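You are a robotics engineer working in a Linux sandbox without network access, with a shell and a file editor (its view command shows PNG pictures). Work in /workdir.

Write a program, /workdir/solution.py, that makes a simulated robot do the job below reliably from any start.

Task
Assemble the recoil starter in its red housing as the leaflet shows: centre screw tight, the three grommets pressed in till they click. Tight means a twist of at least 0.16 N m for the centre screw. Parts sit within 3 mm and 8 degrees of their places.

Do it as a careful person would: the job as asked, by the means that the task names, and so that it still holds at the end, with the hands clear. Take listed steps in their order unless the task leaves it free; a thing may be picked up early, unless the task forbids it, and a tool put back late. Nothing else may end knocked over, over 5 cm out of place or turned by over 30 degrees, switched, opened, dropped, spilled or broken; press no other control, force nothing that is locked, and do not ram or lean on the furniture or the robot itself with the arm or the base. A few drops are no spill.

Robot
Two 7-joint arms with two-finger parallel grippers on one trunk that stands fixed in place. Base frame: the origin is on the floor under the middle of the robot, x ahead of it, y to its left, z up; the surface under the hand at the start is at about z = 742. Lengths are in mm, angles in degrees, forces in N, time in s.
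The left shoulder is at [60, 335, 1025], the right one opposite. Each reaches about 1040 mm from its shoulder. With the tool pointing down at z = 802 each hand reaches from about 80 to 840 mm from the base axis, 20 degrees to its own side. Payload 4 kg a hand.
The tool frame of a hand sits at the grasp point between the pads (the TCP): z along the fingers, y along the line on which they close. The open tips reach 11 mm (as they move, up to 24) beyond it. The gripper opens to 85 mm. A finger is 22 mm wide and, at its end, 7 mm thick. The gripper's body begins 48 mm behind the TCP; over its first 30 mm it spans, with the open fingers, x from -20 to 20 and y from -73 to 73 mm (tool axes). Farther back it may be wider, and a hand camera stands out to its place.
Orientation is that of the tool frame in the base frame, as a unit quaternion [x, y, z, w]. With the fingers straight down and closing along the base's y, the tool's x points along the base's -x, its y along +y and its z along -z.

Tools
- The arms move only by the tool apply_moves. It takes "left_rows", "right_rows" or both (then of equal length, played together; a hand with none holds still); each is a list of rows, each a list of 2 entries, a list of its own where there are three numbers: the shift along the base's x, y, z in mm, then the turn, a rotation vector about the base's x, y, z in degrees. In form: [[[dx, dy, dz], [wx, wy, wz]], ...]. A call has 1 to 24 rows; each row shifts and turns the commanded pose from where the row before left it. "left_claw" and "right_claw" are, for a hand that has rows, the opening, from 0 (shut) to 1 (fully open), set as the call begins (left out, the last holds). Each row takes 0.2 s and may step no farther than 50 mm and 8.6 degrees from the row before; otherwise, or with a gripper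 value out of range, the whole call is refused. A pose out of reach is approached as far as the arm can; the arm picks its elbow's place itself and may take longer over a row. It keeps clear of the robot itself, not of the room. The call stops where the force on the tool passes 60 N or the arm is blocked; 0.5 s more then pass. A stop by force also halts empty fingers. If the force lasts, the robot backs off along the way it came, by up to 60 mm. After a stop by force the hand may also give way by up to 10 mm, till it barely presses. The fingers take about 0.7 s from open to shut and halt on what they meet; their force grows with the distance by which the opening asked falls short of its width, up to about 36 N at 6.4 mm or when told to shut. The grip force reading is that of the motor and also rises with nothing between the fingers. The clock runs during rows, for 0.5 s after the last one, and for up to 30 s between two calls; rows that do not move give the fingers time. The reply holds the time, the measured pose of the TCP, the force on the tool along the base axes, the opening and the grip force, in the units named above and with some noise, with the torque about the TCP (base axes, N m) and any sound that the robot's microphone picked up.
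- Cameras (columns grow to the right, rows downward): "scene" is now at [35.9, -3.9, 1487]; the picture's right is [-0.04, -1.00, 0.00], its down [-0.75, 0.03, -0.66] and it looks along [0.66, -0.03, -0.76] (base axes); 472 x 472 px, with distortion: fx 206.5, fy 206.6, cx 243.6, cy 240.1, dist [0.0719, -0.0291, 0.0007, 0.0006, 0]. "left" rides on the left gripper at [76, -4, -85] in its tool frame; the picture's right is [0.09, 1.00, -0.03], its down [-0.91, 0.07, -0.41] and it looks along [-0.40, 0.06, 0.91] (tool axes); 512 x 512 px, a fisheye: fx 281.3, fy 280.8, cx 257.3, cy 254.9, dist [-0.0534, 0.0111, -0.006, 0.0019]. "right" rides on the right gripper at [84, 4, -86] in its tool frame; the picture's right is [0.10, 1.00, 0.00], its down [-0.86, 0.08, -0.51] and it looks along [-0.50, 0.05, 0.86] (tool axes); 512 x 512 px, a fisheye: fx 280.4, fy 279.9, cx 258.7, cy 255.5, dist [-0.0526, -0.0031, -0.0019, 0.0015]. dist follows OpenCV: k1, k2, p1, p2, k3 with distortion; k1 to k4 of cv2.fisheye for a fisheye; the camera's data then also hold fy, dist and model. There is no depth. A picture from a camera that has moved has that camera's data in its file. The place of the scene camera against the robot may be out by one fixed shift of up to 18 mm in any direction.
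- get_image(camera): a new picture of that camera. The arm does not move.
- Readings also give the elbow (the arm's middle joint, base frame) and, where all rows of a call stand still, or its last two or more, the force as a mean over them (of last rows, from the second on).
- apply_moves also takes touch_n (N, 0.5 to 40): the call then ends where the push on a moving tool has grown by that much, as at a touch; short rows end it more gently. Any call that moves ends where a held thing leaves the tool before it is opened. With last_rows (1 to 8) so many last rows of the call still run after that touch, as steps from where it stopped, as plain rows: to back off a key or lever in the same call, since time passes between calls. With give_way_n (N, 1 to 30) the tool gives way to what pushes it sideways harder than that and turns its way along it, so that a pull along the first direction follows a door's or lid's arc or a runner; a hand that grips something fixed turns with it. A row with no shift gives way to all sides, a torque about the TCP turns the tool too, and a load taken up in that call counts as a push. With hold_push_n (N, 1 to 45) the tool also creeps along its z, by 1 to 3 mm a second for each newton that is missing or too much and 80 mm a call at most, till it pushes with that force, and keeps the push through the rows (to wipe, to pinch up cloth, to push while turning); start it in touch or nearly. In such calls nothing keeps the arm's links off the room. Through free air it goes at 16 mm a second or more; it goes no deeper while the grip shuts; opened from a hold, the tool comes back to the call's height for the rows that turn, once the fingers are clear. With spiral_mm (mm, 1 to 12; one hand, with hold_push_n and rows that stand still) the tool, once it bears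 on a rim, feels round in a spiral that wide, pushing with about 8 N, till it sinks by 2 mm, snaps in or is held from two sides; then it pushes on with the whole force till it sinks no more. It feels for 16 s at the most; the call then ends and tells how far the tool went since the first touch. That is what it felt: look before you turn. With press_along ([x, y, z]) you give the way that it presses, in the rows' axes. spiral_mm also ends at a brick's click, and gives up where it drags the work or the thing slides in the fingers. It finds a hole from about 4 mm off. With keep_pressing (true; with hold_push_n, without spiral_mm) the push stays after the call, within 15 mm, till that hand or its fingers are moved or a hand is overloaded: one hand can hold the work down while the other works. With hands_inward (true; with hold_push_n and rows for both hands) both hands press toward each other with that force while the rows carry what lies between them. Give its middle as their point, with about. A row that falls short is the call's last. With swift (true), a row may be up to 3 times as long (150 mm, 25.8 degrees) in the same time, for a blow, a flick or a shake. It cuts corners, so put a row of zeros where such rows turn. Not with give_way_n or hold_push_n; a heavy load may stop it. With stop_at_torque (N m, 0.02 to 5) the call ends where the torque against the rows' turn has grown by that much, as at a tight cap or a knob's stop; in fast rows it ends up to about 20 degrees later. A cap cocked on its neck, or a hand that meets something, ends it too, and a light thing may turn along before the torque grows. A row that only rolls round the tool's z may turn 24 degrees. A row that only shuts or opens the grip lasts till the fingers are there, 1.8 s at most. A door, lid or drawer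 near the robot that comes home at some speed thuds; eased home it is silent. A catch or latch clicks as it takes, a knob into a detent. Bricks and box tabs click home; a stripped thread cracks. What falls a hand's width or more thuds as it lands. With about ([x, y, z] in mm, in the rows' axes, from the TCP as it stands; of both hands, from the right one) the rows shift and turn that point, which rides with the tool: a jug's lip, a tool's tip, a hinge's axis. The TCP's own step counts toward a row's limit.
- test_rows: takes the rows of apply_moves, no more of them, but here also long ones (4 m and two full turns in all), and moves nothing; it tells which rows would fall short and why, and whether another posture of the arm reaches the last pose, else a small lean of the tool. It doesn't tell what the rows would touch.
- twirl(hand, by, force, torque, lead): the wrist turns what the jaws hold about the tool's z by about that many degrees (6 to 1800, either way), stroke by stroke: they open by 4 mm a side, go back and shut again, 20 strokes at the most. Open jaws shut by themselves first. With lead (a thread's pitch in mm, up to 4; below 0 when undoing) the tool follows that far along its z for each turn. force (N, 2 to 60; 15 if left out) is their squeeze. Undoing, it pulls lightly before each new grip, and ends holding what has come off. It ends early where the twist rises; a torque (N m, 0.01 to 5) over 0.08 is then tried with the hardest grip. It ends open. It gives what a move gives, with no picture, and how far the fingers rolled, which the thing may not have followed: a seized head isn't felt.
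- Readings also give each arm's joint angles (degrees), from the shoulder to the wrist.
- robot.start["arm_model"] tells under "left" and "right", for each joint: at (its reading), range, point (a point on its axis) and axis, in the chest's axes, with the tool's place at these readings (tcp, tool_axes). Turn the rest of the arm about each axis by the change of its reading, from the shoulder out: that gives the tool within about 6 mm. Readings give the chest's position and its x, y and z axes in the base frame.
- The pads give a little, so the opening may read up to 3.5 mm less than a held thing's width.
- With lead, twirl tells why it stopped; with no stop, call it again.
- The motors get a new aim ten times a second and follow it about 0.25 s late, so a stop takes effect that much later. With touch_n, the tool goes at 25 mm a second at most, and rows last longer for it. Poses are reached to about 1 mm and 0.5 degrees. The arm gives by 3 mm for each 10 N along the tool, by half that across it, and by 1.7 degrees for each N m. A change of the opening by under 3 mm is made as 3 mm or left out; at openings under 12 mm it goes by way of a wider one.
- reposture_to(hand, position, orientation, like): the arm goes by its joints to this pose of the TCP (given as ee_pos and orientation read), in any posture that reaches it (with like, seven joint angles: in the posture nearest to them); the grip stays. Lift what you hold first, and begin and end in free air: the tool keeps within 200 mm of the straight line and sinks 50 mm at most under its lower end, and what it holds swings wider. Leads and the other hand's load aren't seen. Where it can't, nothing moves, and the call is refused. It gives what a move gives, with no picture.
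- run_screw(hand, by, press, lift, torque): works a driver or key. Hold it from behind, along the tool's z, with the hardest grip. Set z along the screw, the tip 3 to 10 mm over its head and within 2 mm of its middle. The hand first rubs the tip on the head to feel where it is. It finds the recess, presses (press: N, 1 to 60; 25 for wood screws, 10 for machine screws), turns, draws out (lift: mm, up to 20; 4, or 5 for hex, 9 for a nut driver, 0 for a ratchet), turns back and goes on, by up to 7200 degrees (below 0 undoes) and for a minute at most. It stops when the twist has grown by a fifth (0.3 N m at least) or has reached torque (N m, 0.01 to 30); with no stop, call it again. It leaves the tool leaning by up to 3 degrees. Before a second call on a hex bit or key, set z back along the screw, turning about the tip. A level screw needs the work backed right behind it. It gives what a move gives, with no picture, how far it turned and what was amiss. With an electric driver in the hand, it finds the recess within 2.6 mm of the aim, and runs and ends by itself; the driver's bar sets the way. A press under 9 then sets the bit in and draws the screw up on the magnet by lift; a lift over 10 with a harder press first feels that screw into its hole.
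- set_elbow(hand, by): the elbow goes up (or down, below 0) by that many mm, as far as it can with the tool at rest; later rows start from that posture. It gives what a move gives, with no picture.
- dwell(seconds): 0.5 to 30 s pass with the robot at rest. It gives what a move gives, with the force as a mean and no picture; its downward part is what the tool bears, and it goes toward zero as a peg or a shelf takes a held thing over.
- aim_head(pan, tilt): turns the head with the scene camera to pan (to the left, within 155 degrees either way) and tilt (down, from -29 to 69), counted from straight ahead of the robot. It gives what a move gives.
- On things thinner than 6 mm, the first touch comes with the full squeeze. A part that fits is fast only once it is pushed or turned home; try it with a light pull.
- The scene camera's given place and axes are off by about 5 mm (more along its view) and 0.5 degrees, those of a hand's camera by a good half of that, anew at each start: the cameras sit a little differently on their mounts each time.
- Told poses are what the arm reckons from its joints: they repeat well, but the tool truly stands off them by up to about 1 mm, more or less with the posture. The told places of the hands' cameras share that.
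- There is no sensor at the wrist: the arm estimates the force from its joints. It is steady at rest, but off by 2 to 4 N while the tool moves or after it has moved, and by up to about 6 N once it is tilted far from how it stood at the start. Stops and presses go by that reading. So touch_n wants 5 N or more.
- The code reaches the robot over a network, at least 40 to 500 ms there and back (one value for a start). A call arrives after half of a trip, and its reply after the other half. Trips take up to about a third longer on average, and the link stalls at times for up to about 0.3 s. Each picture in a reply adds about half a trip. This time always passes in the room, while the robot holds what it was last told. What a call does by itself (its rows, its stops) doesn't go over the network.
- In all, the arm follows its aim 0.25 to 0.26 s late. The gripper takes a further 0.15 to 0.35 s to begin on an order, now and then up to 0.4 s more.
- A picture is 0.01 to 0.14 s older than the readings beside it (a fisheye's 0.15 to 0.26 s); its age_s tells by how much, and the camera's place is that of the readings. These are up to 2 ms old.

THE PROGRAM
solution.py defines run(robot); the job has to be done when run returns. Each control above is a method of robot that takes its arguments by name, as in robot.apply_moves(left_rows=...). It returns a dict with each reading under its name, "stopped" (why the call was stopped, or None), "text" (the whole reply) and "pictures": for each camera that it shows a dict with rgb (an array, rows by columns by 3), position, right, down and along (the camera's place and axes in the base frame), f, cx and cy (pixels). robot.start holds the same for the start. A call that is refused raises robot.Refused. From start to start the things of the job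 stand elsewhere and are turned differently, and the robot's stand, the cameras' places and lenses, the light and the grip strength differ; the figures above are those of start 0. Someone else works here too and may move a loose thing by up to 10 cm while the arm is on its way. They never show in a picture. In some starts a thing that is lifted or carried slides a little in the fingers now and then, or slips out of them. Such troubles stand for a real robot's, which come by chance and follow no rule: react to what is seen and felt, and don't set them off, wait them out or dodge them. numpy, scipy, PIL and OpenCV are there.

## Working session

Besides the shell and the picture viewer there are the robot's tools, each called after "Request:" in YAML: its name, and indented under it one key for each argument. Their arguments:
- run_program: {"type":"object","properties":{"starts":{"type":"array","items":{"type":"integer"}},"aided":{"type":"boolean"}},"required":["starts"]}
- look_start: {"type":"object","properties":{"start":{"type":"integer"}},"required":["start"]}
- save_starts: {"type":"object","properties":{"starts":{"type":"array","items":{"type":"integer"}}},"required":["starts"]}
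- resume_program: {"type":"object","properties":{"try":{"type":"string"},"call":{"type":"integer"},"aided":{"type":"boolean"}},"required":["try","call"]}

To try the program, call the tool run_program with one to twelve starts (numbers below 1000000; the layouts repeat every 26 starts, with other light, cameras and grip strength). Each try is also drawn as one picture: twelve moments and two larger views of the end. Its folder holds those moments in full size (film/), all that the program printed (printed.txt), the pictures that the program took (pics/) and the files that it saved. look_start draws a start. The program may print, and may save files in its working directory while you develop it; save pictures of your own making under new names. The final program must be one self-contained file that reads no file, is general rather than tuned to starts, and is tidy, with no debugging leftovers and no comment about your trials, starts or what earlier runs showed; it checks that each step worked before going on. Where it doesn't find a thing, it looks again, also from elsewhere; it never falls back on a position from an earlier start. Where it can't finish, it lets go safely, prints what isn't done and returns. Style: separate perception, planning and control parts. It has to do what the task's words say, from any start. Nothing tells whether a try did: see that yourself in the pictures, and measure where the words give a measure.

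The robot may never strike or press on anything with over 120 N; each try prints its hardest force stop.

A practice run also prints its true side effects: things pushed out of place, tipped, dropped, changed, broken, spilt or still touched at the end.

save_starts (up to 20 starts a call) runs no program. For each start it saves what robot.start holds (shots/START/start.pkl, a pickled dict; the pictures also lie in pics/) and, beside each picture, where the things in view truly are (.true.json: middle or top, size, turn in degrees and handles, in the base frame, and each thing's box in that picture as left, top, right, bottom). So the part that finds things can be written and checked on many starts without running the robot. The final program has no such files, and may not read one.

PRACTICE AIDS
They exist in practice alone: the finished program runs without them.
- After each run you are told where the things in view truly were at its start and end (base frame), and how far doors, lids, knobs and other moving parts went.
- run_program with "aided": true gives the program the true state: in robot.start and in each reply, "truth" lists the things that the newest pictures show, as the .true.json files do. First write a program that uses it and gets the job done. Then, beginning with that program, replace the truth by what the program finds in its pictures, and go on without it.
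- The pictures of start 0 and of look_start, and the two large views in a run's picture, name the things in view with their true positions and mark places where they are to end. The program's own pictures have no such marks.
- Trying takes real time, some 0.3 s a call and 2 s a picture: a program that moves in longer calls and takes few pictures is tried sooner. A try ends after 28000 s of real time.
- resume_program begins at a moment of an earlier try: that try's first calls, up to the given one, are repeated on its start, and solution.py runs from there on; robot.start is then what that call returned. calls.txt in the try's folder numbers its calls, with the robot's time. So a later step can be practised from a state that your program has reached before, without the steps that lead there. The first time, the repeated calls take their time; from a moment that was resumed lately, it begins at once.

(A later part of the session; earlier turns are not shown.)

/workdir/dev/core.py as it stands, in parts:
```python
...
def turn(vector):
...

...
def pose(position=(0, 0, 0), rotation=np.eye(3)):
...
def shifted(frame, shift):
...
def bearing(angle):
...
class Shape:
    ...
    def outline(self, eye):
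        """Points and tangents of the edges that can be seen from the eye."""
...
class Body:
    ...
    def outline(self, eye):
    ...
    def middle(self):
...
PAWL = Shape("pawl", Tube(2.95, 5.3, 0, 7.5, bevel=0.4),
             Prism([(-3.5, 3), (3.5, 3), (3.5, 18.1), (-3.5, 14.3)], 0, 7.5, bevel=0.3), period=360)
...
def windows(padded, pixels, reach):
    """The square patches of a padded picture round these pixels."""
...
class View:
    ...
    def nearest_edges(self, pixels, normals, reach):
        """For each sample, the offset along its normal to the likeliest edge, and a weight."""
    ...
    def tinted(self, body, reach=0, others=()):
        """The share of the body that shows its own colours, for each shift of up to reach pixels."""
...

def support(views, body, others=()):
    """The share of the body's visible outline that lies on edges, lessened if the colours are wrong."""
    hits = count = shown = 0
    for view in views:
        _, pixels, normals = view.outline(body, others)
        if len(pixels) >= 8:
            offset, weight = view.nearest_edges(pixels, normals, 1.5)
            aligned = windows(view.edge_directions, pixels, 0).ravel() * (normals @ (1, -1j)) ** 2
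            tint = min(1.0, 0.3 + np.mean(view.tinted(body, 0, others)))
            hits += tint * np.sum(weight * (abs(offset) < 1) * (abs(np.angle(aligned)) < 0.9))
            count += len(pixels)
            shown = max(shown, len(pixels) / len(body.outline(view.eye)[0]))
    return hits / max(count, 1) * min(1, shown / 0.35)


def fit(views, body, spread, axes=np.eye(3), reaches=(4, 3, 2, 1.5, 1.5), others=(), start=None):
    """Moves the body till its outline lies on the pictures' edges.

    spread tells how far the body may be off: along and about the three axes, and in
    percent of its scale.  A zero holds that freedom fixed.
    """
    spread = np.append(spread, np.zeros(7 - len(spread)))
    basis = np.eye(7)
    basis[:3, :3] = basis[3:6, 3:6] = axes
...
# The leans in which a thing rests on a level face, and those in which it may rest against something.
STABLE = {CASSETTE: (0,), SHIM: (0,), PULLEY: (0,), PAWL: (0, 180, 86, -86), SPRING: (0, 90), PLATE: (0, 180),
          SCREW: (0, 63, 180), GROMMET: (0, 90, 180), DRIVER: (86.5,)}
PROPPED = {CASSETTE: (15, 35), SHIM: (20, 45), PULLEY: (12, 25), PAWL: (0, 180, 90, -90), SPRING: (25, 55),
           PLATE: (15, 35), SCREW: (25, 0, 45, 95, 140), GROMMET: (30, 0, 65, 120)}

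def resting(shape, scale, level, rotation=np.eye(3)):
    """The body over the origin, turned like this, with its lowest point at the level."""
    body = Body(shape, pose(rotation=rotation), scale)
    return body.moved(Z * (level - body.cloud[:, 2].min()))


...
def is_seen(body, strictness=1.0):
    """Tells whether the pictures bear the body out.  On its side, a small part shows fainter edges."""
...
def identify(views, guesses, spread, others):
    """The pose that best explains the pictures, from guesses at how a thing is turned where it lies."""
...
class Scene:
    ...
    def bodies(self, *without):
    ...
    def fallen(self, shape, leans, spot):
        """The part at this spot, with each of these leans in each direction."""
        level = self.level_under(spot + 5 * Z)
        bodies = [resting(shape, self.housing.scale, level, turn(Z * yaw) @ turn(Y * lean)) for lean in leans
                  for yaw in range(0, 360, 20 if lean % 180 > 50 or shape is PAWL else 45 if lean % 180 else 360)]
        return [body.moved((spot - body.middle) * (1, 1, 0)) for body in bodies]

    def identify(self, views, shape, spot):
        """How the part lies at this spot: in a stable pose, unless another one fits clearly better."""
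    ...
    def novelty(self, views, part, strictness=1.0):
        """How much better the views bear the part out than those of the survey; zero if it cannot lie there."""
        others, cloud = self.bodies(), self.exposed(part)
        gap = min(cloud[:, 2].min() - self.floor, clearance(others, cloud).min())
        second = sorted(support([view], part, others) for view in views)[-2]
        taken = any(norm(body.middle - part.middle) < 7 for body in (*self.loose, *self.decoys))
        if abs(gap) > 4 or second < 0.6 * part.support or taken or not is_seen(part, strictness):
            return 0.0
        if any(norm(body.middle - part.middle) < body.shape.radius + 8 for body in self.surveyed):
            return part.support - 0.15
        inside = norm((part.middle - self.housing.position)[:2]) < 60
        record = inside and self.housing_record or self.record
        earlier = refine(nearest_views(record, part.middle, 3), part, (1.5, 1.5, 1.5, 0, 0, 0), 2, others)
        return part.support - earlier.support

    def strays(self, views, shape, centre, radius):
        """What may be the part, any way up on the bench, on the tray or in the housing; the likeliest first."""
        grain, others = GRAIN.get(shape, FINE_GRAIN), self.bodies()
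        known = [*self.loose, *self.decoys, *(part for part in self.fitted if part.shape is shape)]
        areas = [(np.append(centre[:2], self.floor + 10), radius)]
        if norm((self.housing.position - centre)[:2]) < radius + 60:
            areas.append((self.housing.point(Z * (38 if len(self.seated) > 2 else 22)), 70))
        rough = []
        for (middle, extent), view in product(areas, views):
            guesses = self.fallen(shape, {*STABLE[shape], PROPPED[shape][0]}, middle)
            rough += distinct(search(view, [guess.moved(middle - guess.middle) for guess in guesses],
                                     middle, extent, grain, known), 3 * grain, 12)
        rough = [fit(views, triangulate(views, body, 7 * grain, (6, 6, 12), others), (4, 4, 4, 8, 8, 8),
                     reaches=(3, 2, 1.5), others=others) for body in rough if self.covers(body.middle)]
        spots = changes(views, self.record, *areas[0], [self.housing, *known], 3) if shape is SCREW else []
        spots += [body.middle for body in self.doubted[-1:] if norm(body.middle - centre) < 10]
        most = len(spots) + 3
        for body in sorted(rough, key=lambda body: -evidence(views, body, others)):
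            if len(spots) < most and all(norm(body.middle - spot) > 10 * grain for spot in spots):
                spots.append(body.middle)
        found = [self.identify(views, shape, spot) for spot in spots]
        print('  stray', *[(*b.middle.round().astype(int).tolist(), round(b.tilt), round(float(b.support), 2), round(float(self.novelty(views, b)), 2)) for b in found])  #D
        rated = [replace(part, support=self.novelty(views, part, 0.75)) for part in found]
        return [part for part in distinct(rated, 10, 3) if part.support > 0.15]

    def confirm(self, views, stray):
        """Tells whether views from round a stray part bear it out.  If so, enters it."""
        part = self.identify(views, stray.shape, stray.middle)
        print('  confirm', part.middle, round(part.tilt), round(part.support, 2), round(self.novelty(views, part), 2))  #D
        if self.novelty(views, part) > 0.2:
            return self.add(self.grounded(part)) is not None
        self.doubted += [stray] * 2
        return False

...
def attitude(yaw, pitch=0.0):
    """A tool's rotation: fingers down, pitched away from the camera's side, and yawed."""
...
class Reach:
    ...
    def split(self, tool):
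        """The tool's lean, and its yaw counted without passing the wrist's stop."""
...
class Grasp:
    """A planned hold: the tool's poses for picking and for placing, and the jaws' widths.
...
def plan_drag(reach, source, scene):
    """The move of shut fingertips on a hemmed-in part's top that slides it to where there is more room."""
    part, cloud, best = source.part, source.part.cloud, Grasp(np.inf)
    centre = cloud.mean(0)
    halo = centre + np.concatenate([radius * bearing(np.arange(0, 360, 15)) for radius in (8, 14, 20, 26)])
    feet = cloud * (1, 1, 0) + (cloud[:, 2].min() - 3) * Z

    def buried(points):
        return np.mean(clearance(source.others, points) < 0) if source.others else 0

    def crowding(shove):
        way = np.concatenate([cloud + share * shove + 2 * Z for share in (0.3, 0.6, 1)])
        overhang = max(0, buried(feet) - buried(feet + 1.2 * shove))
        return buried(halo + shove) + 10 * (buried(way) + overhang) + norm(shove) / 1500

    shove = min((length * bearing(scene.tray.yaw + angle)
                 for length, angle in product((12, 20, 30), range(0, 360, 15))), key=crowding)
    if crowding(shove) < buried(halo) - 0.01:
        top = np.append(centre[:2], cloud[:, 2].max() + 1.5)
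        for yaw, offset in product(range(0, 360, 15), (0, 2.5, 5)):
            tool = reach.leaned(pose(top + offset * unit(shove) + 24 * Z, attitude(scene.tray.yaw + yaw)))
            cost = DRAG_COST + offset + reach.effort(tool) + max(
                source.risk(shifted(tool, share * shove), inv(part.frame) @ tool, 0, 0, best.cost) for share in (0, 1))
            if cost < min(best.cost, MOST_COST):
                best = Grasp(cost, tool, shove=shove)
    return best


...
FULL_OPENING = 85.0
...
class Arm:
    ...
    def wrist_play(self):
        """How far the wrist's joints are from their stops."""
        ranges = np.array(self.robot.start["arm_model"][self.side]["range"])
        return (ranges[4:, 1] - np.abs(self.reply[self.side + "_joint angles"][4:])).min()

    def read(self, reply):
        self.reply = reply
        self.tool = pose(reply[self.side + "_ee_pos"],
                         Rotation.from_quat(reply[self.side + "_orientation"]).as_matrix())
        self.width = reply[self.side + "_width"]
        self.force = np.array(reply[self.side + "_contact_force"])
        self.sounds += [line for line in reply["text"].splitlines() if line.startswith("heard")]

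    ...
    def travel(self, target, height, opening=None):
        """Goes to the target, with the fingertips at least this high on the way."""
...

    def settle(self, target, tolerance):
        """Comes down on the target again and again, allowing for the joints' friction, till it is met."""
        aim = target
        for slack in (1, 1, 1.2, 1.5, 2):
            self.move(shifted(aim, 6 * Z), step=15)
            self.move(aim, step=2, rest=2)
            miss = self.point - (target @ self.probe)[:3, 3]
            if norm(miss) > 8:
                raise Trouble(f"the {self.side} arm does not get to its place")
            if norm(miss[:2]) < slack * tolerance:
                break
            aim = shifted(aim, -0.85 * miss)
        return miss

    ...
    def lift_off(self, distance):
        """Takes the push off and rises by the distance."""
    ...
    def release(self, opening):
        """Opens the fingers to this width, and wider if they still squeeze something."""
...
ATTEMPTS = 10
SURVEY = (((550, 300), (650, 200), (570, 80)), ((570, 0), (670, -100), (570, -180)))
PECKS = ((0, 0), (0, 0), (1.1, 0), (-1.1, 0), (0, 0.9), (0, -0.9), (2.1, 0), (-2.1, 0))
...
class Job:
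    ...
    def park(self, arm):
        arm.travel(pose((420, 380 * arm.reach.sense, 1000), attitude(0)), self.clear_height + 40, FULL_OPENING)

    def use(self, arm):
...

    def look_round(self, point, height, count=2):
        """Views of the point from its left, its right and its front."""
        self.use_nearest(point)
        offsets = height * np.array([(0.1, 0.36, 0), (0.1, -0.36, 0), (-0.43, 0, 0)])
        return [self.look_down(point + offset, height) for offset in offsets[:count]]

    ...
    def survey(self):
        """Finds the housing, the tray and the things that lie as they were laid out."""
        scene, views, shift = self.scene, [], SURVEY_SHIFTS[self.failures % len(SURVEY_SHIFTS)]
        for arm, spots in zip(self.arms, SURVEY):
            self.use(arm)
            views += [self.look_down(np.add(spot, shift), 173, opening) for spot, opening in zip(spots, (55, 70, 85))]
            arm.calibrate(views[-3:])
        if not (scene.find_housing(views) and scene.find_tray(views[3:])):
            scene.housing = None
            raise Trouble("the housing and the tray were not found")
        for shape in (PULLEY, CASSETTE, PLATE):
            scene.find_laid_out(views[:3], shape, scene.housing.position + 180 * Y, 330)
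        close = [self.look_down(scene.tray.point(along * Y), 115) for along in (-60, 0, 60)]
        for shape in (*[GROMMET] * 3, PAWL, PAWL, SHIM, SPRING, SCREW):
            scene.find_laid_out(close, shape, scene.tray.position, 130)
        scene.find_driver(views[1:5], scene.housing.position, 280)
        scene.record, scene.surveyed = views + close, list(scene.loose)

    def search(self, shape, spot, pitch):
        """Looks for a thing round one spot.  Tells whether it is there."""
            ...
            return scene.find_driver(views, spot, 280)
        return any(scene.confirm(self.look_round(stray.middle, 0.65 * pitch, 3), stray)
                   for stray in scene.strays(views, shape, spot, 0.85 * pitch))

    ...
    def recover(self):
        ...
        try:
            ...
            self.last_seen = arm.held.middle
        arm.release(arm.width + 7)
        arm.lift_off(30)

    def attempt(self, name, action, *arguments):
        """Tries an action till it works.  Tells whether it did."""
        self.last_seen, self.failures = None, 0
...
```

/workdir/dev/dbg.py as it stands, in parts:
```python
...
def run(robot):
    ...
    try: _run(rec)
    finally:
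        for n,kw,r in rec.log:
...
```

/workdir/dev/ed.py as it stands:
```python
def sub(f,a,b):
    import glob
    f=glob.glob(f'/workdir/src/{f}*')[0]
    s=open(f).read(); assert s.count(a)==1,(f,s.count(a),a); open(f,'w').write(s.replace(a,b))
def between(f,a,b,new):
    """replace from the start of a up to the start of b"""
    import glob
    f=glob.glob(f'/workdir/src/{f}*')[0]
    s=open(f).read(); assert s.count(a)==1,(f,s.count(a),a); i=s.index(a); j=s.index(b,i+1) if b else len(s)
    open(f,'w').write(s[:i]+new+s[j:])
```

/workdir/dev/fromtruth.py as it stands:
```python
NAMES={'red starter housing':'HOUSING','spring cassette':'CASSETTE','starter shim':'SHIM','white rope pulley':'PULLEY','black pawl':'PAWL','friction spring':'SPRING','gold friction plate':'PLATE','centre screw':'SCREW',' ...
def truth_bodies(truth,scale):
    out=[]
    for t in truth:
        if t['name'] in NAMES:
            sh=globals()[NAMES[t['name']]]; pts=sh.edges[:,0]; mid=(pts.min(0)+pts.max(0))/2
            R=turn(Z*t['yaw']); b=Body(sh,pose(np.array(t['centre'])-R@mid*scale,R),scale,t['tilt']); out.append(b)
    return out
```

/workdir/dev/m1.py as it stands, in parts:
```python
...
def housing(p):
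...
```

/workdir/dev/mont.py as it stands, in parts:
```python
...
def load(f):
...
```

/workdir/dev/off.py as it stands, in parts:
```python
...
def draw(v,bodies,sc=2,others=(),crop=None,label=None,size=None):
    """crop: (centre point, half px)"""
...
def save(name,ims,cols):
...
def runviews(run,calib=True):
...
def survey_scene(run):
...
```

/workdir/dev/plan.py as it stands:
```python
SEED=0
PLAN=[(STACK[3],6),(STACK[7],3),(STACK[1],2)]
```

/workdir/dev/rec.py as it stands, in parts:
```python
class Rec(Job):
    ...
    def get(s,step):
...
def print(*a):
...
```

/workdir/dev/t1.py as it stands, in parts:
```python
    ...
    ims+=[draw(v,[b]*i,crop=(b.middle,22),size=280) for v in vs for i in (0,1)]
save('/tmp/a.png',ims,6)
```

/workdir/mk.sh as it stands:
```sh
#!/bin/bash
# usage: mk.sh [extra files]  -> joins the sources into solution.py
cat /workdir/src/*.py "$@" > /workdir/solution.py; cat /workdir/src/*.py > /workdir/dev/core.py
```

Request:
run_program:
  starts: [7,55,38]
  aided: true

```text
start 7: the program crashed; ended at 349 s after 123 calls; force stops 0; side effects: none; picture: runs/034_start7/film.png
truly, at the start (base frame, mm): red starter housing middle [628.0, 76.0, 754.0], turned -89.0 degrees; spring cassette middle [504.0, 194.0, 737.0], turned -52.0 degrees; starter shim middle [625.0, -54.0, 750.0], turned -84.0 degrees; white rope pulley middle [669.0, 280.0, 744.0], turned -124.0 degrees; black pawl middle [696.0, -50.0, 745.0], turned 7.0 degrees; black pawl middle [658.0, -93.0, 745.0], turned 11.0 degrees; friction spring middle [594.0, -112.0, 745.0], turned -91.0 degrees; gold friction plate middle [473.0, 306.0, 736.0], turned -65.0 degrees; centre screw middle [698.0, -120.0, 753.0], turned -88.0 degrees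; rubber grommet middle [553.0, -55.0, 750.0], turned -88.0 degrees; rubber grommet middle [534.0, -89.0, 749.0], turned -68.0 degrees; rubber grommet middle [540.0, -128.0, 749.0], turned -101.0 degrees; orange ring nut middle [608.0, -301.0, 742.0], turned -137.0 degrees; iron impeller middle [507.0, -398.0, 744.0], turned -56.0 degrees; red neck ring middle [688.0, -406.0, 734.0]; cross screwdriver middle [754.0, 26.0, 746.0], turned -96.0 degrees
truly, at the end (base frame, mm): red starter housing middle [628.0, 76.0, 754.0], turned -89.0 degrees; spring cassette middle [504.0, 194.0, 737.0], turned -52.0 degrees; starter shim middle [625.0, -54.0, 750.0], turned -84.0 degrees; white rope pulley middle [669.0, 280.0, 744.0], turned -124.0 degrees; black pawl middle [682.0, -23.0, 735.0], turned -92.0 degrees; black pawl middle [658.0, -93.0, 745.0], turned 11.0 degrees; friction spring middle [594.0, -112.0, 745.0], turned -91.0 degrees; gold friction plate middle [473.0, 306.0, 736.0], turned -65.0 degrees; centre screw middle [698.0, -120.0, 753.0], turned -88.0 degrees; rubber grommet middle [553.0, -55.0, 750.0], turned -88.0 degrees; rubber grommet middle [534.0, -89.0, 749.0], turned -68.0 degrees; rubber grommet middle [540.0, -128.0, 749.0], turned -101.0 degrees; cross screwdriver middle [754.0, 26.0, 746.0], turned -96.0 degrees; recoil starter leaflet middle [903.0, 94.0, 861.0], turned -92.0 degrees; orange ring nut middle [608.0, -301.0, 742.0], turned -137.0 degrees; new filter middle [508.0, 585.0, 756.0], turned -96.0 degrees
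Traceback (most recent call last):
  File "solution.py", line 2279, in run
    try: _run(rec)
         ~~~~^^^^^
  File "solution.py", line 2263, in run
    def run(robot): Rec(robot).go(robot,PLAN)
                    ~~~~~~~~~~~~~^^^^^^^^^^^^
  File "solution.py", line 2255, in go
    ok=s.attempt(step.shape.name,s.cycle,step,k==0); print('  # ->',step.shape.name[-5:],ok)
  File "solution.py", line 2175, in attempt
    action(*arguments)
    ~~~~~~^^^^^^^^^^^^
  File "solution.py", line 2245, in cycle
    s.get(step)
    ~~~~~^^^^^^
  File "solution.py", line 2235, in get
    try: s.bring(step)
         ~~~~~~~^^^^^^
  File "solution.py", line 1946, in bring
    part, grasp = self.approach(step, detour_cost)
                  ~~~~~~~~~~~~~^^^^^^^^^^^^^^^^^^^
  File "solution.py", line 2222, in approach
    part,g=super().approach(step,dc); c=(part.cloud.min(0)+part.cloud.max(0))/2; t=s.truth(step.shape,c)
           ~~~~~~~~~~~~~~~~^^^^^^^^^
  File "solution.py", line 1839, in approach
    print('  grasp', arm.side, round(grasp.cost, 1), *[np.round(np.hstack(arm.reach.split(t))[[0, 1, 3]]) for t in (grasp.pick, grasp.place)], part.local(transform(grasp.pick, Z * tip_reach(grasp.width))), round(grasp.opening - grasp.width), grasp.detour)  #D
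                                                                          ~~~~~~~~~~~~~~~^^^
  File "solution.py", line 1107, in split
    lean = swing(-Z, tool[:3, 2])
                     ~~~~^^^^^^^
TypeError: 'NoneType' object is not subscriptable

start 55: the program crashed; ended at 247 s after 87 calls; force stops 0; side effects: none; picture: runs/034_start55/film.png
truly, at the start (base frame, mm): red starter housing middle [676.0, 37.0, 770.0], turned -96.0 degrees; spring cassette middle [599.0, 157.0, 754.0], turned -105.0 degrees; starter shim middle [687.0, -84.0, 766.0], turned -94.0 degrees; white rope pulley middle [763.0, 136.0, 761.0], turned -92.0 degrees; black pawl middle [752.0, -87.0, 762.0], turned -11.0 degrees; black pawl middle [726.0, -91.0, 762.0], turned -1.0 degrees; friction spring middle [682.0, -130.0, 762.0], turned -99.0 degrees; gold friction plate middle [767.0, 328.0, 753.0], turned -85.0 degrees; centre screw middle [766.0, -123.0, 766.0], turned -84.0 degrees; rubber grommet middle [608.0, -58.0, 766.0], turned -103.0 degrees; rubber grommet middle [620.0, -100.0, 766.0], turned -96.0 degrees; rubber grommet middle [616.0, -135.0, 766.0], turned -96.0 degrees; orange ring nut middle [625.0, -310.0, 760.0], turned -73.0 degrees; iron impeller middle [523.0, -438.0, 762.0], turned -130.0 degrees; grey hose tail middle [800.0, -371.0, 772.0], turned -115.0 degrees; red neck ring middle [731.0, -434.0, 752.0]
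truly, at the end (base frame, mm): red starter housing middle [676.0, 37.0, 770.0], turned -96.0 degrees; spring cassette middle [599.0, 157.0, 754.0], turned -105.0 degrees; starter shim middle [687.0, -84.0, 766.0], turned -94.0 degrees; white rope pulley middle [763.0, 136.0, 761.0], turned -92.0 degrees; black pawl middle [680.0, -105.0, 762.0], turned 70.0 degrees; black pawl middle [641.0, -67.0, 762.0], turned -167.0 degrees; friction spring middle [682.0, -130.0, 762.0], turned -99.0 degrees; gold friction plate middle [767.0, 328.0, 753.0], turned -85.0 degrees; centre screw middle [766.0, -123.0, 766.0], turned -84.0 degrees; rubber grommet middle [608.0, -58.0, 766.0], turned -103.0 degrees; rubber grommet middle [620.0, -100.0, 766.0], turned -96.0 degrees; rubber grommet middle [616.0, -135.0, 766.0], turned -96.0 degrees; orange ring nut middle [625.0, -310.0, 760.0], turned -73.0 degrees; cross screwdriver middle [849.0, 101.0, 763.0], turned -88.0 degrees; grey hose tail middle [800.0, -371.0, 772.0], turned -115.0 degrees; red neck ring middle [731.0, -434.0, 752.0]
Traceback (most recent call last):
  File "solution.py", line 2279, in run
    try: _run(rec)
         ~~~~^^^^^
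  File "solution.py", line 2263, in run
    def run(robot): Rec(robot).go(robot,PLAN)
                    ~~~~~~~~~~~~~^^^^^^^^^^^^
  File "solution.py", line 2255, in go
    ok=s.attempt(step.shape.name,s.cycle,step,k==0); print('  # ->',step.shape.name[-5:],ok)
  File "solution.py", line 2175, in attempt
    action(*arguments)
    ~~~~~~^^^^^^^^^^^^
  File "solution.py", line 2245, in cycle
    s.get(step)
    ~~~~~^^^^^^
  File "solution.py", line 2235, in get
    try: s.bring(step)
         ~~~~~~~^^^^^^
  File "solution.py", line 1946, in bring
    part, grasp = self.approach(step, detour_cost)
                  ~~~~~~~~~~~~~^^^^^^^^^^^^^^^^^^^
  File "solution.py", line 2222, in approach
    part,g=super().approach(step,dc); c=(part.cloud.min(0)+part.cloud.max(0))/2; t=s.truth(step.shape,c)
           ~~~~~~~~~~~~~~~~^^^^^^^^^
  File "solution.py", line 1839, in approach
    print('  grasp', arm.side, round(grasp.cost, 1), *[np.round(np.hstack(arm.reach.split(t))[[0, 1, 3]]) for t in (grasp.pick, grasp.place)], part.local(transform(grasp.pick, Z * tip_reach(grasp.width))), round(grasp.opening - grasp.width), grasp.detour)  #D
                                                                          ~~~~~~~~~~~~~~~^^^
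  File "solution.py", line 1107, in split
    lean = swing(-Z, tool[:3, 2])
                     ~~~~^^^^^^^
TypeError: 'NoneType' object is not subscriptable

start 38: the program crashed; ended at 625 s after 232 calls; force stops 0; side effects: none; picture: runs/034_start38/film.png
truly, at the start (base frame, mm): red starter housing middle [536.0, -6.0, 759.0], turned -90.0 degrees; spring cassette middle [517.0, 152.0, 743.0], turned -75.0 degrees; starter shim middle [576.0, -135.0, 753.0], turned -91.0 degrees; white rope pulley middle [635.0, 108.0, 750.0], turned -79.0 degrees; black pawl middle [570.0, -189.0, 751.0], turned -21.0 degrees; black pawl middle [664.0, -154.0, 751.0], turned -25.0 degrees; friction spring middle [606.0, -185.0, 751.0], turned -91.0 degrees; gold friction plate middle [531.0, 273.0, 742.0], turned -91.0 degrees; centre screw middle [639.0, -218.0, 755.0], turned -79.0 degrees; rubber grommet middle [490.0, -124.0, 755.0], turned -109.0 degrees; rubber grommet middle [511.0, -154.0, 756.0], turned -94.0 degrees; rubber grommet middle [509.0, -190.0, 756.0], turned -94.0 degrees; orange ring nut middle [556.0, -373.0, 748.0], turned -82.0 degrees; grey hose tail middle [690.0, -429.0, 760.0], turned -78.0 degrees; red neck ring middle [564.0, -499.0, 741.0]; iron impeller middle [465.0, -542.0, 751.0], turned -64.0 degrees
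truly, at the end (base frame, mm): red starter housing middle [536.0, -6.0, 759.0], turned -90.0 degrees; spring cassette middle [517.0, 152.0, 743.0], turned -75.0 degrees; starter shim middle [576.0, -135.0, 753.0], turned -91.0 degrees; white rope pulley middle [635.0, 108.0, 750.0], turned -79.0 degrees; black pawl middle [570.0, -189.0, 751.0], turned -21.0 degrees; black pawl middle [664.0, -154.0, 751.0], turned -25.0 degrees; friction spring middle [606.0, -185.0, 751.0], turned -91.0 degrees; gold friction plate middle [531.0, 273.0, 742.0], turned -91.0 degrees; centre screw middle [639.0, -218.0, 755.0], turned -79.0 degrees; rubber grommet middle [490.0, -124.0, 755.0], turned -109.0 degrees; rubber grommet middle [511.0, -154.0, 756.0], turned -94.0 degrees; rubber grommet middle [509.0, -190.0, 756.0], turned -94.0 degrees; orange ring nut middle [556.0, -373.0, 748.0], turned -82.0 degrees; cross screwdriver middle [725.0, 81.0, 752.0], turned -97.0 degrees; new filter middle [584.0, 498.0, 763.0], turned -124.0 degrees; recoil starter leaflet middle [869.0, -46.0, 866.0], turned -92.0 degrees
Traceback (most recent call last):
  File "solution.py", line 2279, in run
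    try: _run(rec)
         ~~~~^^^^^
  File "solution.py", line 2263, in run
    def run(robot): Rec(robot).go(robot,PLAN)
                    ~~~~~~~~~~~~~^^^^^^^^^^^^
  File "solution.py", line 2255, in go
    ok=s.attempt(step.shape.name,s.cycle,step,k==0); print('  # ->',step.shape.name[-5:],ok)
  File "solution.py", line 2175, in attempt
    action(*arguments)
    ~~~~~~^^^^^^^^^^^^
  File "solution.py", line 2245, in cycle
    s.get(step)
    ~~~~~^^^^^^
  File "solution.py", line 2235, in get
    try: s.bring(step)
         ~~~~~~~^^^^^^
  File "solution.py", line 1946, in bring
    part, grasp = self.approach(step, detour_cost)
                  ~~~~~~~~~~~~~^^^^^^^^^^^^^^^^^^^
  File "solution.py", line 2222, in approach
    part,g=super().approach(step,dc); c=(part.cloud.min(0)+part.cloud.max(0))/2; t=s.truth(step.shape,c)
           ~~~~~~~~~~~~~~~~^^^^^^^^^
  File "solution.py", line 1839, in approach
    print('  grasp', arm.side, round(grasp.cost, 1), *[np.round(np.hstack(arm.reach.split(t))[[0, 1, 3]]) for t in (grasp.pick, grasp.place)], part.local(transform(grasp.pick, Z * tip_reach(grasp.width))), round(grasp.opening - grasp.width), grasp.detour)  #D
                                                                          ~~~~~~~~~~~~~~~^^^
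  File "solution.py", line 1107, in split
    lean = swing(-Z, tool[:3, 2])
                     ~~~~^^^^^^^
TypeError: 'NoneType' object is not subscriptable
```

```bash
cd /workdir; cat > /tmp/e.py <<'E'
from ed import *
sub('30','best = Grasp(cost, tool, shove=shove)','best = Grasp(cost, tool, shifted(tool, shove), shove=shove)')
E
./py /tmp/e.py; python - <<'E'
s=open('/workdir/dev/dbg.py').read()
s=s.replace("    finally:","    except Exception as e:\n        import traceback; open('dbg.txt','a').write(traceback.format_exc()); print('CRASH '+repr(e))\n    finally:")
open('/workdir/dev/dbg.py','w').write(s)
E
for r in 7 55 38; do echo $r; grep "^  #" runs/034_start$r/dbg.txt | cut -c5- ; done; grep -A3 "stray" runs/034_start38/dbg.txt | head -20 | cut -c1-150; cat /tmp/top.txt | cut -c40-100 | head -8
```

```text
7
26 DIRECT -39 82 14 tilt 0 true 0 err [ 1 -1  0] s 0.77 cost 8 w 7 lean 0
-> pawl True
54 TOPPLE -28 63 16 tilt 86 true 90 err [ 0 -1  1] s 0.71 cost 36 w 7 lean 4
87 TOPPLE -86 -27 8 tilt 95 true 90 err [ 1 -1  3] s 0.73 cost 44 w 7 lean 5
55
26 DIRECT -28 70 14 tilt 0 true 0 err [ 0 -1  1] s 0.81 cost 10 w 6 lean 7
-> pawl True
58 DIRECT 23 49 14 tilt 0 true 0 err [0 0 1] s 0.79 cost 9 w 6 lean 0
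-> pawl True
38
25 DIRECT -12 92 14 tilt 0 true 0 err [0 0 0] s 0.61 cost 18 w 7 lean 0
! right arm does not get to its place.
47 DIRECT -11 92 14 tilt 0 true 0 err [-1  0  1] s 0.68 cost 31 w 7 lean 0
! right arm does not get to its place.
68 DIRECT -12 91 14 tilt 0 true 0 err [-1  0  1] s 0.61 cost 31 w 7 lean 22
! right arm does not get to its place.
! pawl cannot be gripped as it lies.
128 TOPPLE 98 -55 4 tilt 86 true None err None s 0.62 cost 36 w 7 lean 4
! right arm does not get to its place.
! pawl is no longer where it was.
  stray (662, -158, 749, 0, 0.66, 0.51) (719, -261, 741, 86, 0.52, 0.2) (747, -263, 739, 102, 0.62, 0.0) (707, -260, 741, 86, 0.49, 0.0)
  confirm [ 660.8 -158.9  751.3] 0 0.69 0.54
  see pawl [ 660.9 -158.9  747.8] 0 -24 0.69
  see pawl [ 661.1 -158.8  748.3] 0 -24 0.68
--
  stray (661, -159, 751, 0, 0.72, 0.57) (683, -199, 742, 106, 0.63, 0.26) (682, -213, 743, 107, 0.56, 0.2) (662, -105, 744, 86, 0.53, -0.04)
  confirm [ 660.9 -157.8  751.7] 0 0.51 0.36
  see pawl [ 660.9 -157.8  748.3] 0 -26 0.51
  see pawl [ 661.  -158.1  748.3] 0 -26 0.61
--
  stray (661, -158, 752, 0, 0.66, 0.0) (680, -191, 754, 102, 0.7, 0.31) (680, -192, 753, 76, 0.65, 0.19) (674, -192, 779, 104, 0.69, 0.0)
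  confirm [ 679.3 -188.3  756.5] 77 0.63 0.17
  confirm [ 677.8 -187.6  764.1] 77 0.68 0.0
  stray (577, -44, 763, 73, 0.78, 0.0) (535, -63, 743, 86, 0.64, 0.28) (564, -52, 752, 108, 0.86, 0.41)
  confirm [571.6 -41.6 744.3] 105 0.8 0.27
  see pawl [569.2 -39.2 745.4] 105 -85 0.8
  # ! pawl cannot be gripped as it lies.
--
  stray (718, -261, 738, 110, 0.68, 0.0) (637, -255, 738, 70, 0.66, 0.0) (677, -258, 738, 109, 0.68, 0.0)
  stray (629, -253, 743, 101, 0.71, 0.09) (573, -249, 742, 100, 0.67, 0.06) (529, -249, 740, 86, 0.48, 0.0)
 8808 S   5.0   0.4   0:00.46 python3.13
 3312 R   5.0   0.1   0:00.01 top
10052 S   0.0   0.4   2:38.05 process_a+
    0 S   0.0   0.0   0:00.01 kthreadd
50932 R  98.5   6.7   1:51.09 python3.13
50596 R  98.5   6.8   2:06.00 python3.13
10052 S   0.0   0.4   2:38.33 process_a+
    0 S   0.0   0.0   0:00.01 kthreadd
```

```bash
cd /workdir && grep "grasp" runs/034_start38/dbg.txt | cut -c1-100; ./py dev/lg.py 034_start38 23 29 | cut -c1-200; python - <<'E'
import pickle
log=pickle.load(open('/workdir/runs/034_start38/log.pkl','rb'))
for i in (19,21,23,25,27,128): print(i,log[i][2].get('right_joint angles'))
print(log[0][2]['arm_model']['right']['range'])
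E
./py dev/lg.py 034_start38 128 131 | cut -c1-200
```

```text
  grasp right 18.2 [  -0.   -0. -115.] [   0.   -0. -180.] [-0.  19.   1.5] 5 False
  grasp right 30.8 [   0.    0. -114.] [   0.   -0. -180.] [-0.  19.   1.5] 5 False
  grasp right 31.3 [  20.  -10. -116.] [   0.  -22. -180.] [ 0.  19.2  5.2] 5 False
  grasp right 36.1 [ 4. -0. -3.] [ -0.  -4. -94.] [2.  4.  3.8] 9 True
23 r 7 [ 29.1  63.7 -47.2] [-0. -0.  0.] {} [ 658.  -198.5  856.6] [0.  1.2 0.2] 36.8 ['nd out of reach, approached as far as the arm can: row 2 (row 2: jo']
24 get_image right
25 r 5 [-0.1 -0.5 -2.1] [ 0. -0. -0.] {'claw': 0.14} [ 657.9 -198.5  854.9] [0.1 0.1 0.3] 12.0 []
26 r 1 [ 0.  0. -1.] [ 0. -0. -0.] {} [ 657.7 -198.3  853.9] [ 0.5 -0.7 -0.1] 12.0 []
27 r 6 [ 0.  0. -6.] [ 0. -0. -0.] {} [ 657.8 -198.5  847.9] [ 0.6 -0.2  1.9] 12.0 []
28 r 5 [0. 0. 0.] [ 0. -0. -0.] {'claw': 0.22} [ 657.8 -198.5  847.9] [ 0.5 -0.2  1.9] 18.9 []
19 [40.3, 73.7, 89.2, 61.3, -75.3, 97.0, -158.0]
21 [41.3, 78.2, 98.5, 65.2, -82.6, 102.4, -175.5]
23 [40.9, 81.0, 103.7, 65.0, -87.3, 106.0, -175.4]
25 [41.2, 79.6, 100.7, 65.3, -84.8, 103.9, -175.3]
27 [41.5, 79.2, 98.5, 65.7, -83.4, 102.0, -175.2]
128 [52.2, 59.0, 98.9, 104.2, -60.7, 91.5, -122.6]
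[[-175.0, 175.0], [-126.0, 126.0], [-175.0, 175.0], [2.0, 145.0], [-175.0, 175.0], [-117.0, 117.0], [-175.0, 175.0]]
128 r 5 [ 1.2  0.7 -4. ] [ 0.2 -0.   1.3] {'claw': 0.19} [ 486.4 -289.3  922.3] [-0.8  1.3  0.3] 15.5 []
129 r 1 [ 0.  0. -1.] [ 0. -0. -0.] {} [ 486.4 -289.3  921.6] [-0.9  0.4  0.7] 15.5 []
130 r 6 [ 0.  0. -6.] [ 0. -0. -0.] {} [ 486.7 -289.1  916.1] [-0.5  1.1  0.8] 15.5 []
```

```bash
cd /workdir && python - <<'E'
import pickle,glob,numpy as np
log=pickle.load(open('/workdir/runs/034_start38/log.pkl','rb'))
f=lambda v:np.round(v).astype(int).tolist()
for i in (0,1,2,11,13,15,19,23,128): r=log[i][2]; print(i,f(r.get('right_joint angles',0)),f(r.get('right_elbow',0)),f(r.get('right_ee_pos',0)))
print(log[23][2]['text'].split('\n')[-1][:400]); print([l for l in log[23][2]['text'].split('\n') if 'reach' in l], [l for l in log[126][2]['text'].split('\n') if 'reach' in l])
for d in sorted(glob.glob('shots/*/start.pkl'),key=lambda d:int(d.split('/')[1])):
    s=pickle.load(open(d,'rb'))
    if int(d.split('/')[1])<13 or '38' in d: print(d.split('/')[1],*[(f(s[k+'_joint angles'])[::2],f(s[k+'_elbow'])[1:]) for k in('left','right')])
E
```

```text
0 [35, 38, 66, 85, -35, 79, -147] [282, -187, 1353] [543, -351, 982]
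1 [49, 22, 77, 106, -22, 71, -145] [173, -215, 1414] [420, -380, 1000]
2 [49, 22, 77, 106, -22, 71, -145] [173, -215, 1414] [420, -380, 1000]
11 [35, 74, 99, 38, -87, 108, -176] [400, -109, 1138] [704, -129, 921]
13 [47, 67, 95, 75, -69, 100, -149] [335, -53, 1183] [605, -209, 922]
15 [56, 71, 94, 89, -71, 94, -145] [295, -6, 1155] [555, -183, 860]
19 [40, 74, 89, 61, -75, 97, -158] [377, -77, 1137] [668, -191, 859]
23 [41, 81, 104, 65, -87, 106, -175] [383, -67, 1085] [658, -198, 857]
128 [52, 59, 99, 104, -61, 92, -123] [293, -50, 1236] [486, -289, 922]
head pan, tilt: [0.9, 52.4]
['right hand out of reach, approached as far as the arm can: row 2 (row 2: joint 7 at its end (1 is at the shoulder); short by 34.0 mm and 0.0 degrees)'] []
0 ([2, -38, 13, 139], [331, 1417]) ([-14, -50, 24, 142], [-389, 1386])
1 ([-12, -44, 18, 149], [375, 1403]) ([-12, -48, 25, 141], [-382, 1381])
2 ([2, -27, 6, 150], [332, 1434]) ([-19, -48, 22, 148], [-400, 1398])
3 ([-1, -33, 9, 147], [338, 1430]) ([-14, -51, 23, 144], [-388, 1393])
4 ([-24, -52, 20, 151], [406, 1409]) ([-28, -67, 18, 140], [-402, 1422])
5 ([-35, -72, 32, 140], [466, 1381]) ([-8, -42, 19, 146], [-364, 1395])
6 ([-2, -34, 9, 148], [341, 1431]) ([5, -33, 11, 142], [-323, 1420])
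7 ([-28, -58, 21, 150], [418, 1408]) ([-6, -43, 23, 141], [-360, 1378])
8 ([-6, -31, 6, 154], [344, 1438]) ([-35, -79, 36, 136], [-481, 1364])
9 ([-36, -73, 32, 141], [469, 1381]) ([-7, -42, 12, 144], [-351, 1428])
10 ([-12, -30, 10, 161], [364, 1423]) ([-1, -36, 18, 145], [-339, 1390])
11 ([-8, -41, 21, 144], [366, 1388]) ([-12, -45, 21, 145], [-378, 1393])
12 ([-14, -46, 21, 146], [384, 1397]) ([-35, -76, 37, 135], [-485, 1361])
38 ([-1, -37, 20, 142], [339, 1380]) ([35, 66, -35, -147], [-187, 1353])
```

```bash
cd /workdir && python - <<'E'
import pickle,glob,numpy as np
f=lambda v:np.round(v).astype(int).tolist()
for d in sorted(glob.glob('shots/*/start.pkl'),key=lambda d:int(d.split('/')[1])):
    s=pickle.load(open(d,'rb'))
    for k in('left','right'):
        j=s[k+'_joint angles']
        if not(j[6]>125 and -85<j[2]<-20): print(d,k,f(j),f(s[k+'_ee_pos']))
# parked postures in the main runs
for k in('left','right'):
  P=[]
  for d in glob.glob('runs/026*/log.pkl'):
    log=pickle.load(open(d,'rb')); P+=[r[k+'_joint angles'] for n,kw,r in log if k+'_rows' in kw and abs(abs(r[k+'_ee_pos'][1])-380)<3 and r[k+'_ee_pos'][2]>995]
    if k=='left': print(d[5:15],[(i,l[l.index('(')+1:][:55]) for i,(n,kw,r) in enumerate(log) for l in r['text'].split('\n') if 'out of reach' in l][:2])
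  print(k,len(P),f(np.median(P,0)),f(np.min(P,0)),f(np.max(P,0)))
E
```

```text
shots/38/start.pkl right [35, 38, 66, 85, -35, 79, -147] [543, -351, 982]
026_start0 []
026_start3 []
026_start1 []
026_start2 []
026_start4 []
026_start7 []
left 49 [-45, 16, -46, 103, 12, 67, 175] [-57, 15, -67, 102, 11, 66, 165] [-43, 23, -44, 103, 22, 70, 176]
right 50 [-47, 17, -50, 102, 14, 67, 173] [-62, 15, -87, 102, 11, 66, 147] [-44, 36, -44, 103, 37, 79, 176]
```

```bash
cd /workdir && cat > /tmp/e.py <<'E'
from ed import *
sub('40','''    def settle(self''','''    def take_posture(self, joints):
        """Brings the arm, with its tool where it is, into a posture like this one."""
        if abs(self.joints - joints).max() > 50:
            try:
                self.read(self.robot.reposture_to(
                    hand=self.side, position=self.aim[:3, 3].tolist(), like=list(joints),
                    orientation=Rotation.from_matrix(self.aim[:3, :3]).as_quat().tolist()))
            except self.robot.Refused as refusal:
                print(f"The {self.side} arm stays in its posture ({refusal}).")
            self.aim = self.tool

    def settle(self''')
sub('40','''np.abs(self.reply[self.side + "_joint angles"][4:])).min()''','''abs(self.joints[4:])).min()''')
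sub('40','''        self.width = reply[self.side + "_width"]
''','''        self.width = reply[self.side + "_width"]
        self.joints = np.array(reply[self.side + "_joint angles"])
''')
sub('50','''        arm.travel(pose((420, 380 * arm.reach.sense, 1000), attitude(0)), self.clear_height + 40, FULL_OPENING)
''','''        sense = arm.reach.sense
        arm.travel(pose((420, 380 * sense, 1000), attitude(15 * sense)), self.clear_height + 40, FULL_OPENING)
        arm.take_posture(PARKED_JOINTS)
''')
sub('50','''SURVEY = (''','''PARKED_JOINTS = (-40, 16, -42, 103, 12, 67, 158)
SURVEY = (''')
sub('50','''            self.use(arm)
            views += [''','''            self.park(self.use(arm))
            views += [''')
sub('50','''        arm.release(arm.width + 7)
        arm.lift_off(30)
''','''        arm.release(arm.width + 7)
        arm.lift_off(30)
        if self.failures > 1:
            self.park(arm)
''')
E
./py /tmp/e.py; ./mk.sh; cat > /tmp/a.py <<'E'
from off import *
V,log=runviews('034_start7'); ims=[]
for i in V:
    if 50<i<125:
        ts=[t for t in V[i].truth if 'pawl' in t['name'] and norm(np.subtract(t['centre'],(658,-93,745)))>3]
        if ts and i in (53,59,60,61,62,86,92,93,94,95,96,122,123): t=ts[0]; print(i,t['centre'],t['yaw'],t['tilt']); ims.append(draw(V[i],[],crop=(t['centre'],50),size=200,label=str(i)))
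save('/tmp/a.png',ims,6)
E
./py /tmp/a.py;  grep -v "^  #\|stray\|find" runs/034_start7/dbg.txt | sed -n '22,42p' | cut -c1-110
```

```text
53 [679.0, -61.0, 745.0] -25.0 90
61 [679.0, -61.0, 746.0] -6.0 93
86 [591.0, -8.0, 736.0] -169.0 90
96 [592.0, -8.0, 736.0] -162.0 89
123 [682.0, -23.0, 735.0] -92.0 180
  see pawl [685.4 -61.3 746.1] 86 64 0.71
  see pawl [685.3 -61.1 746.1] 86 64 0.71
  grasp right 35.6 [ -3.   2. -26.] [-4. -0.  2.] [-2.   4.   3.8] 9 True
  down False [ 0.2  0.1 -0.3]
  width -0.0
  in hand 0.36 0.51 [ 0.1  0.  -0. ] [-0.  -6.8 -1. ]
  load [ 1.   0.1 -0. ] [-0.1 -7.1  0. ] 0.51 7.1
  confirm [596.   -7.9 733.1] 92 0.69 0.69
  see pawl [596.7 -11.3 736.3] 92 -165 0.69
  see pawl [598.  -11.2 736.7] 95 -160 0.73
  grasp right 43.6 [  -5.    0. -168.] [ 5. -1.  2.] [1.7 3.  3.8] 5 True
  down False [-0.4 -0.5 -0.3]
  width -0.0
  in hand 0.0 0.15 [ 2. -0.  0.] [0.1 0.9 6.7]
  load [ 0. -0.  0.] [-0.  0.  0.] 0.0 7.1
  confirm [687.9 -23.7 735.3] 180 0.69 0.66
  see pawl [687.9 -23.7 738.9] 180 -92 0.69
  see pawl [687.8 -23.9 738.5] 180 -92 0.67
```

View /tmp/a.png

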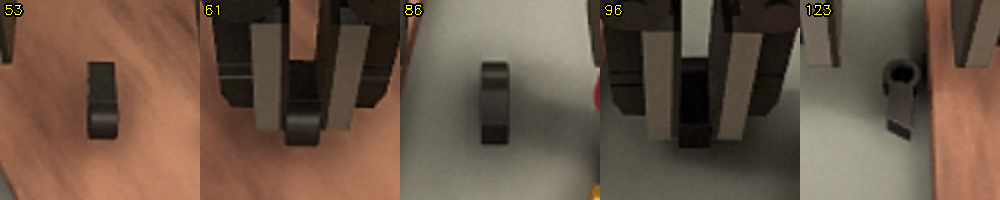

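```bash
cd /workdir && cat > /tmp/e.py <<'E'
from ed import *
between('20','def support(','def fit(','''def edge_hits(view, body, others):
    """How surely each visible sample of the body's outline lies on an edge, and the samples' normals."""
    _, pixels, normals = view.outline(body, others)
    if len(pixels) < 8:
        return np.zeros(0), np.zeros((0, 2))
    offset, weight = view.nearest_edges(pixels, normals, 1.5)
    aligned = windows(view.edge_directions, pixels, 0).ravel() * (normals @ (1, -1j)) ** 2
    return weight * (abs(offset) < 1) * (abs(np.angle(aligned)) < 0.9), normals


def support(views, body, others=()):
    """The share of the body's visible outline that lies on edges, lessened if the colours are wrong."""
    total = count = shown = 0
    for view in views:
        hits, _ = edge_hits(view, body, others)
        if len(hits):
            total += min(1.0, 0.3 + np.mean(view.tinted(body, 0, others))) * hits.sum()
            count += len(hits)
            shown = max(shown, len(hits) / len(body.outline(view.eye)[0]))
    return total / max(count, 1) * min(1, shown / 0.35)


def evenness(views, body, others):
    """Near 1 if edges of all directions bear the body out, near 0 if it only lies along a seam or a shadow."""
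    hits, normals = map(np.concatenate, zip(*(edge_hits(view, body, others) for view in views)))
    weights = (normals @ bearing(np.arange(0, 180, 10))[:, :2].T) ** 4
    return (hits @ weights / (weights.sum(0) + 1)).min() * len(hits) / (hits.sum() + 1)


''')
sub('25','PAWL: (0, 180, 86, -86)','PAWL: (0, 180, 90, -90)')
sub('25','''        bodies = [resting(shape, self.housing.scale, level, turn(Z * yaw) @ turn(Y * lean)) for lean in leans
                  for yaw in''','''        bodies = [resting(shape, self.housing.scale, level,
                          turn(Z * yaw) @ turn(Y * lean) @ turn(-Z * PAWL_DROOP * bearing(lean)[1]))
                  for lean in leans
                  for yaw in''')
sub('25','''

def resting(''','''PAWL_DROOP = 6.5


def resting(''')
sub('25','''        if abs(gap) > 4 or second < 0.6 * part.support or taken or not is_seen(part, strictness):
''','''        if (abs(gap) > 4 or second < 0.6 * part.support or taken or not is_seen(part, strictness)
                or evenness(views, part, others) < 0.45 * strictness):
''')
sub('25',"round(float(self.novelty(views, b)), 2)) for b","round(float(self.novelty(views, b)), 2), round(float(evenness(views, b, others)), 2)) for b")
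sub('25',"round(self.novelty(views, part), 2))  #D","round(self.novelty(views, part), 2), round(evenness(views, part, self.bodies()), 2))  #D")
sub('50','''    def look_round(self, point, height, count=2):''','''    def look_round(self, point, height, count=2, width=1.0):''')
sub('50','offsets = height * np.array','offsets = width * height * np.array')
sub('50','0.65 * pitch, 3), stray)','0.65 * pitch, 3, 2), stray)')
E
./py /tmp/e.py; ./mk.sh; cat > /tmp/a.py <<'E'
from off import *
sc,V,log,m=survey_scene('034_start38'); sc.loose=[b for b in sc.loose if b.shape is not PAWL]
ks=list(V)
for p in ((719,-261,741),(683,-199,742),(680,-191,754),(661,-158,751),(570,-189,751),(637,-255,738),(573,-249,742)):
    p=np.array(p,float); k=min(range(len(ks)-2),key=lambda k:max(norm(V[j].eye-p-200*Z) for j in ks[k:k+3])); vs=[V[j] for j in ks[k:k+3]]
    b=sc.identify(vs,PAWL,p); print(b.middle.round(),round(b.tilt),round(b.support,2),round(evenness(vs,b,sc.bodies()),2))
sc,V,log,m=survey_scene('034_start7'); sc.loose=[b for b in sc.loose if b.shape is not PAWL]; ks=list(V)
for i,p in ((53,(679,-61,745)),(86,(591,-8,736))):
    k=ks.index(i)
    for vs in([V[j] for j in ks[k-4:k-1]],[V[j] for j in ks[k-1:k+1]],[V[j] for j in ks[k-4:k+1]]):
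        b=sc.identify(vs,PAWL,np.array(p,float)); print(i,b.middle.round(),round(b.tilt),b.frame[2,0].round(),round(b.support,2),round(evenness(vs,b,sc.bodies()),2))
E
./py /tmp/a.py
```

```text
[ 719. -261.  741.] 90 0.42 0.01
[ 682. -190.  743.] 90 0.34 0.04
[ 682. -184.  743.] 90 0.34 0.02
[ 661. -158.  751.] 0 0.51 0.89
[ 568. -194.  752.] 0 0.64 0.81
[ 634. -255.  737.] 90 0.43 0.01
[ 572. -250.  741.] 90 0.46 0.01
53 [673. -59. 745.] 90 1.0 0.75 0.95
53 [684. -64. 745.] 90 1.0 0.73 0.95
53 [684. -64. 744.] 90 1.0 0.72 0.96
86 [585. -10. 737.] 90 -1.0 0.66 0.91
86 [586. -10. 736.] 90 -1.0 0.69 0.92
86 [585. -10. 736.] 90 -1.0 0.66 0.93
```

```bash
cd /workdir && ./mk.sh dev/util.py dev/rec.py dev/plan.py dev/dbg.py; python -m pyflakes solution.py 2>/dev/null | head -5
```

```text
(no output)
```

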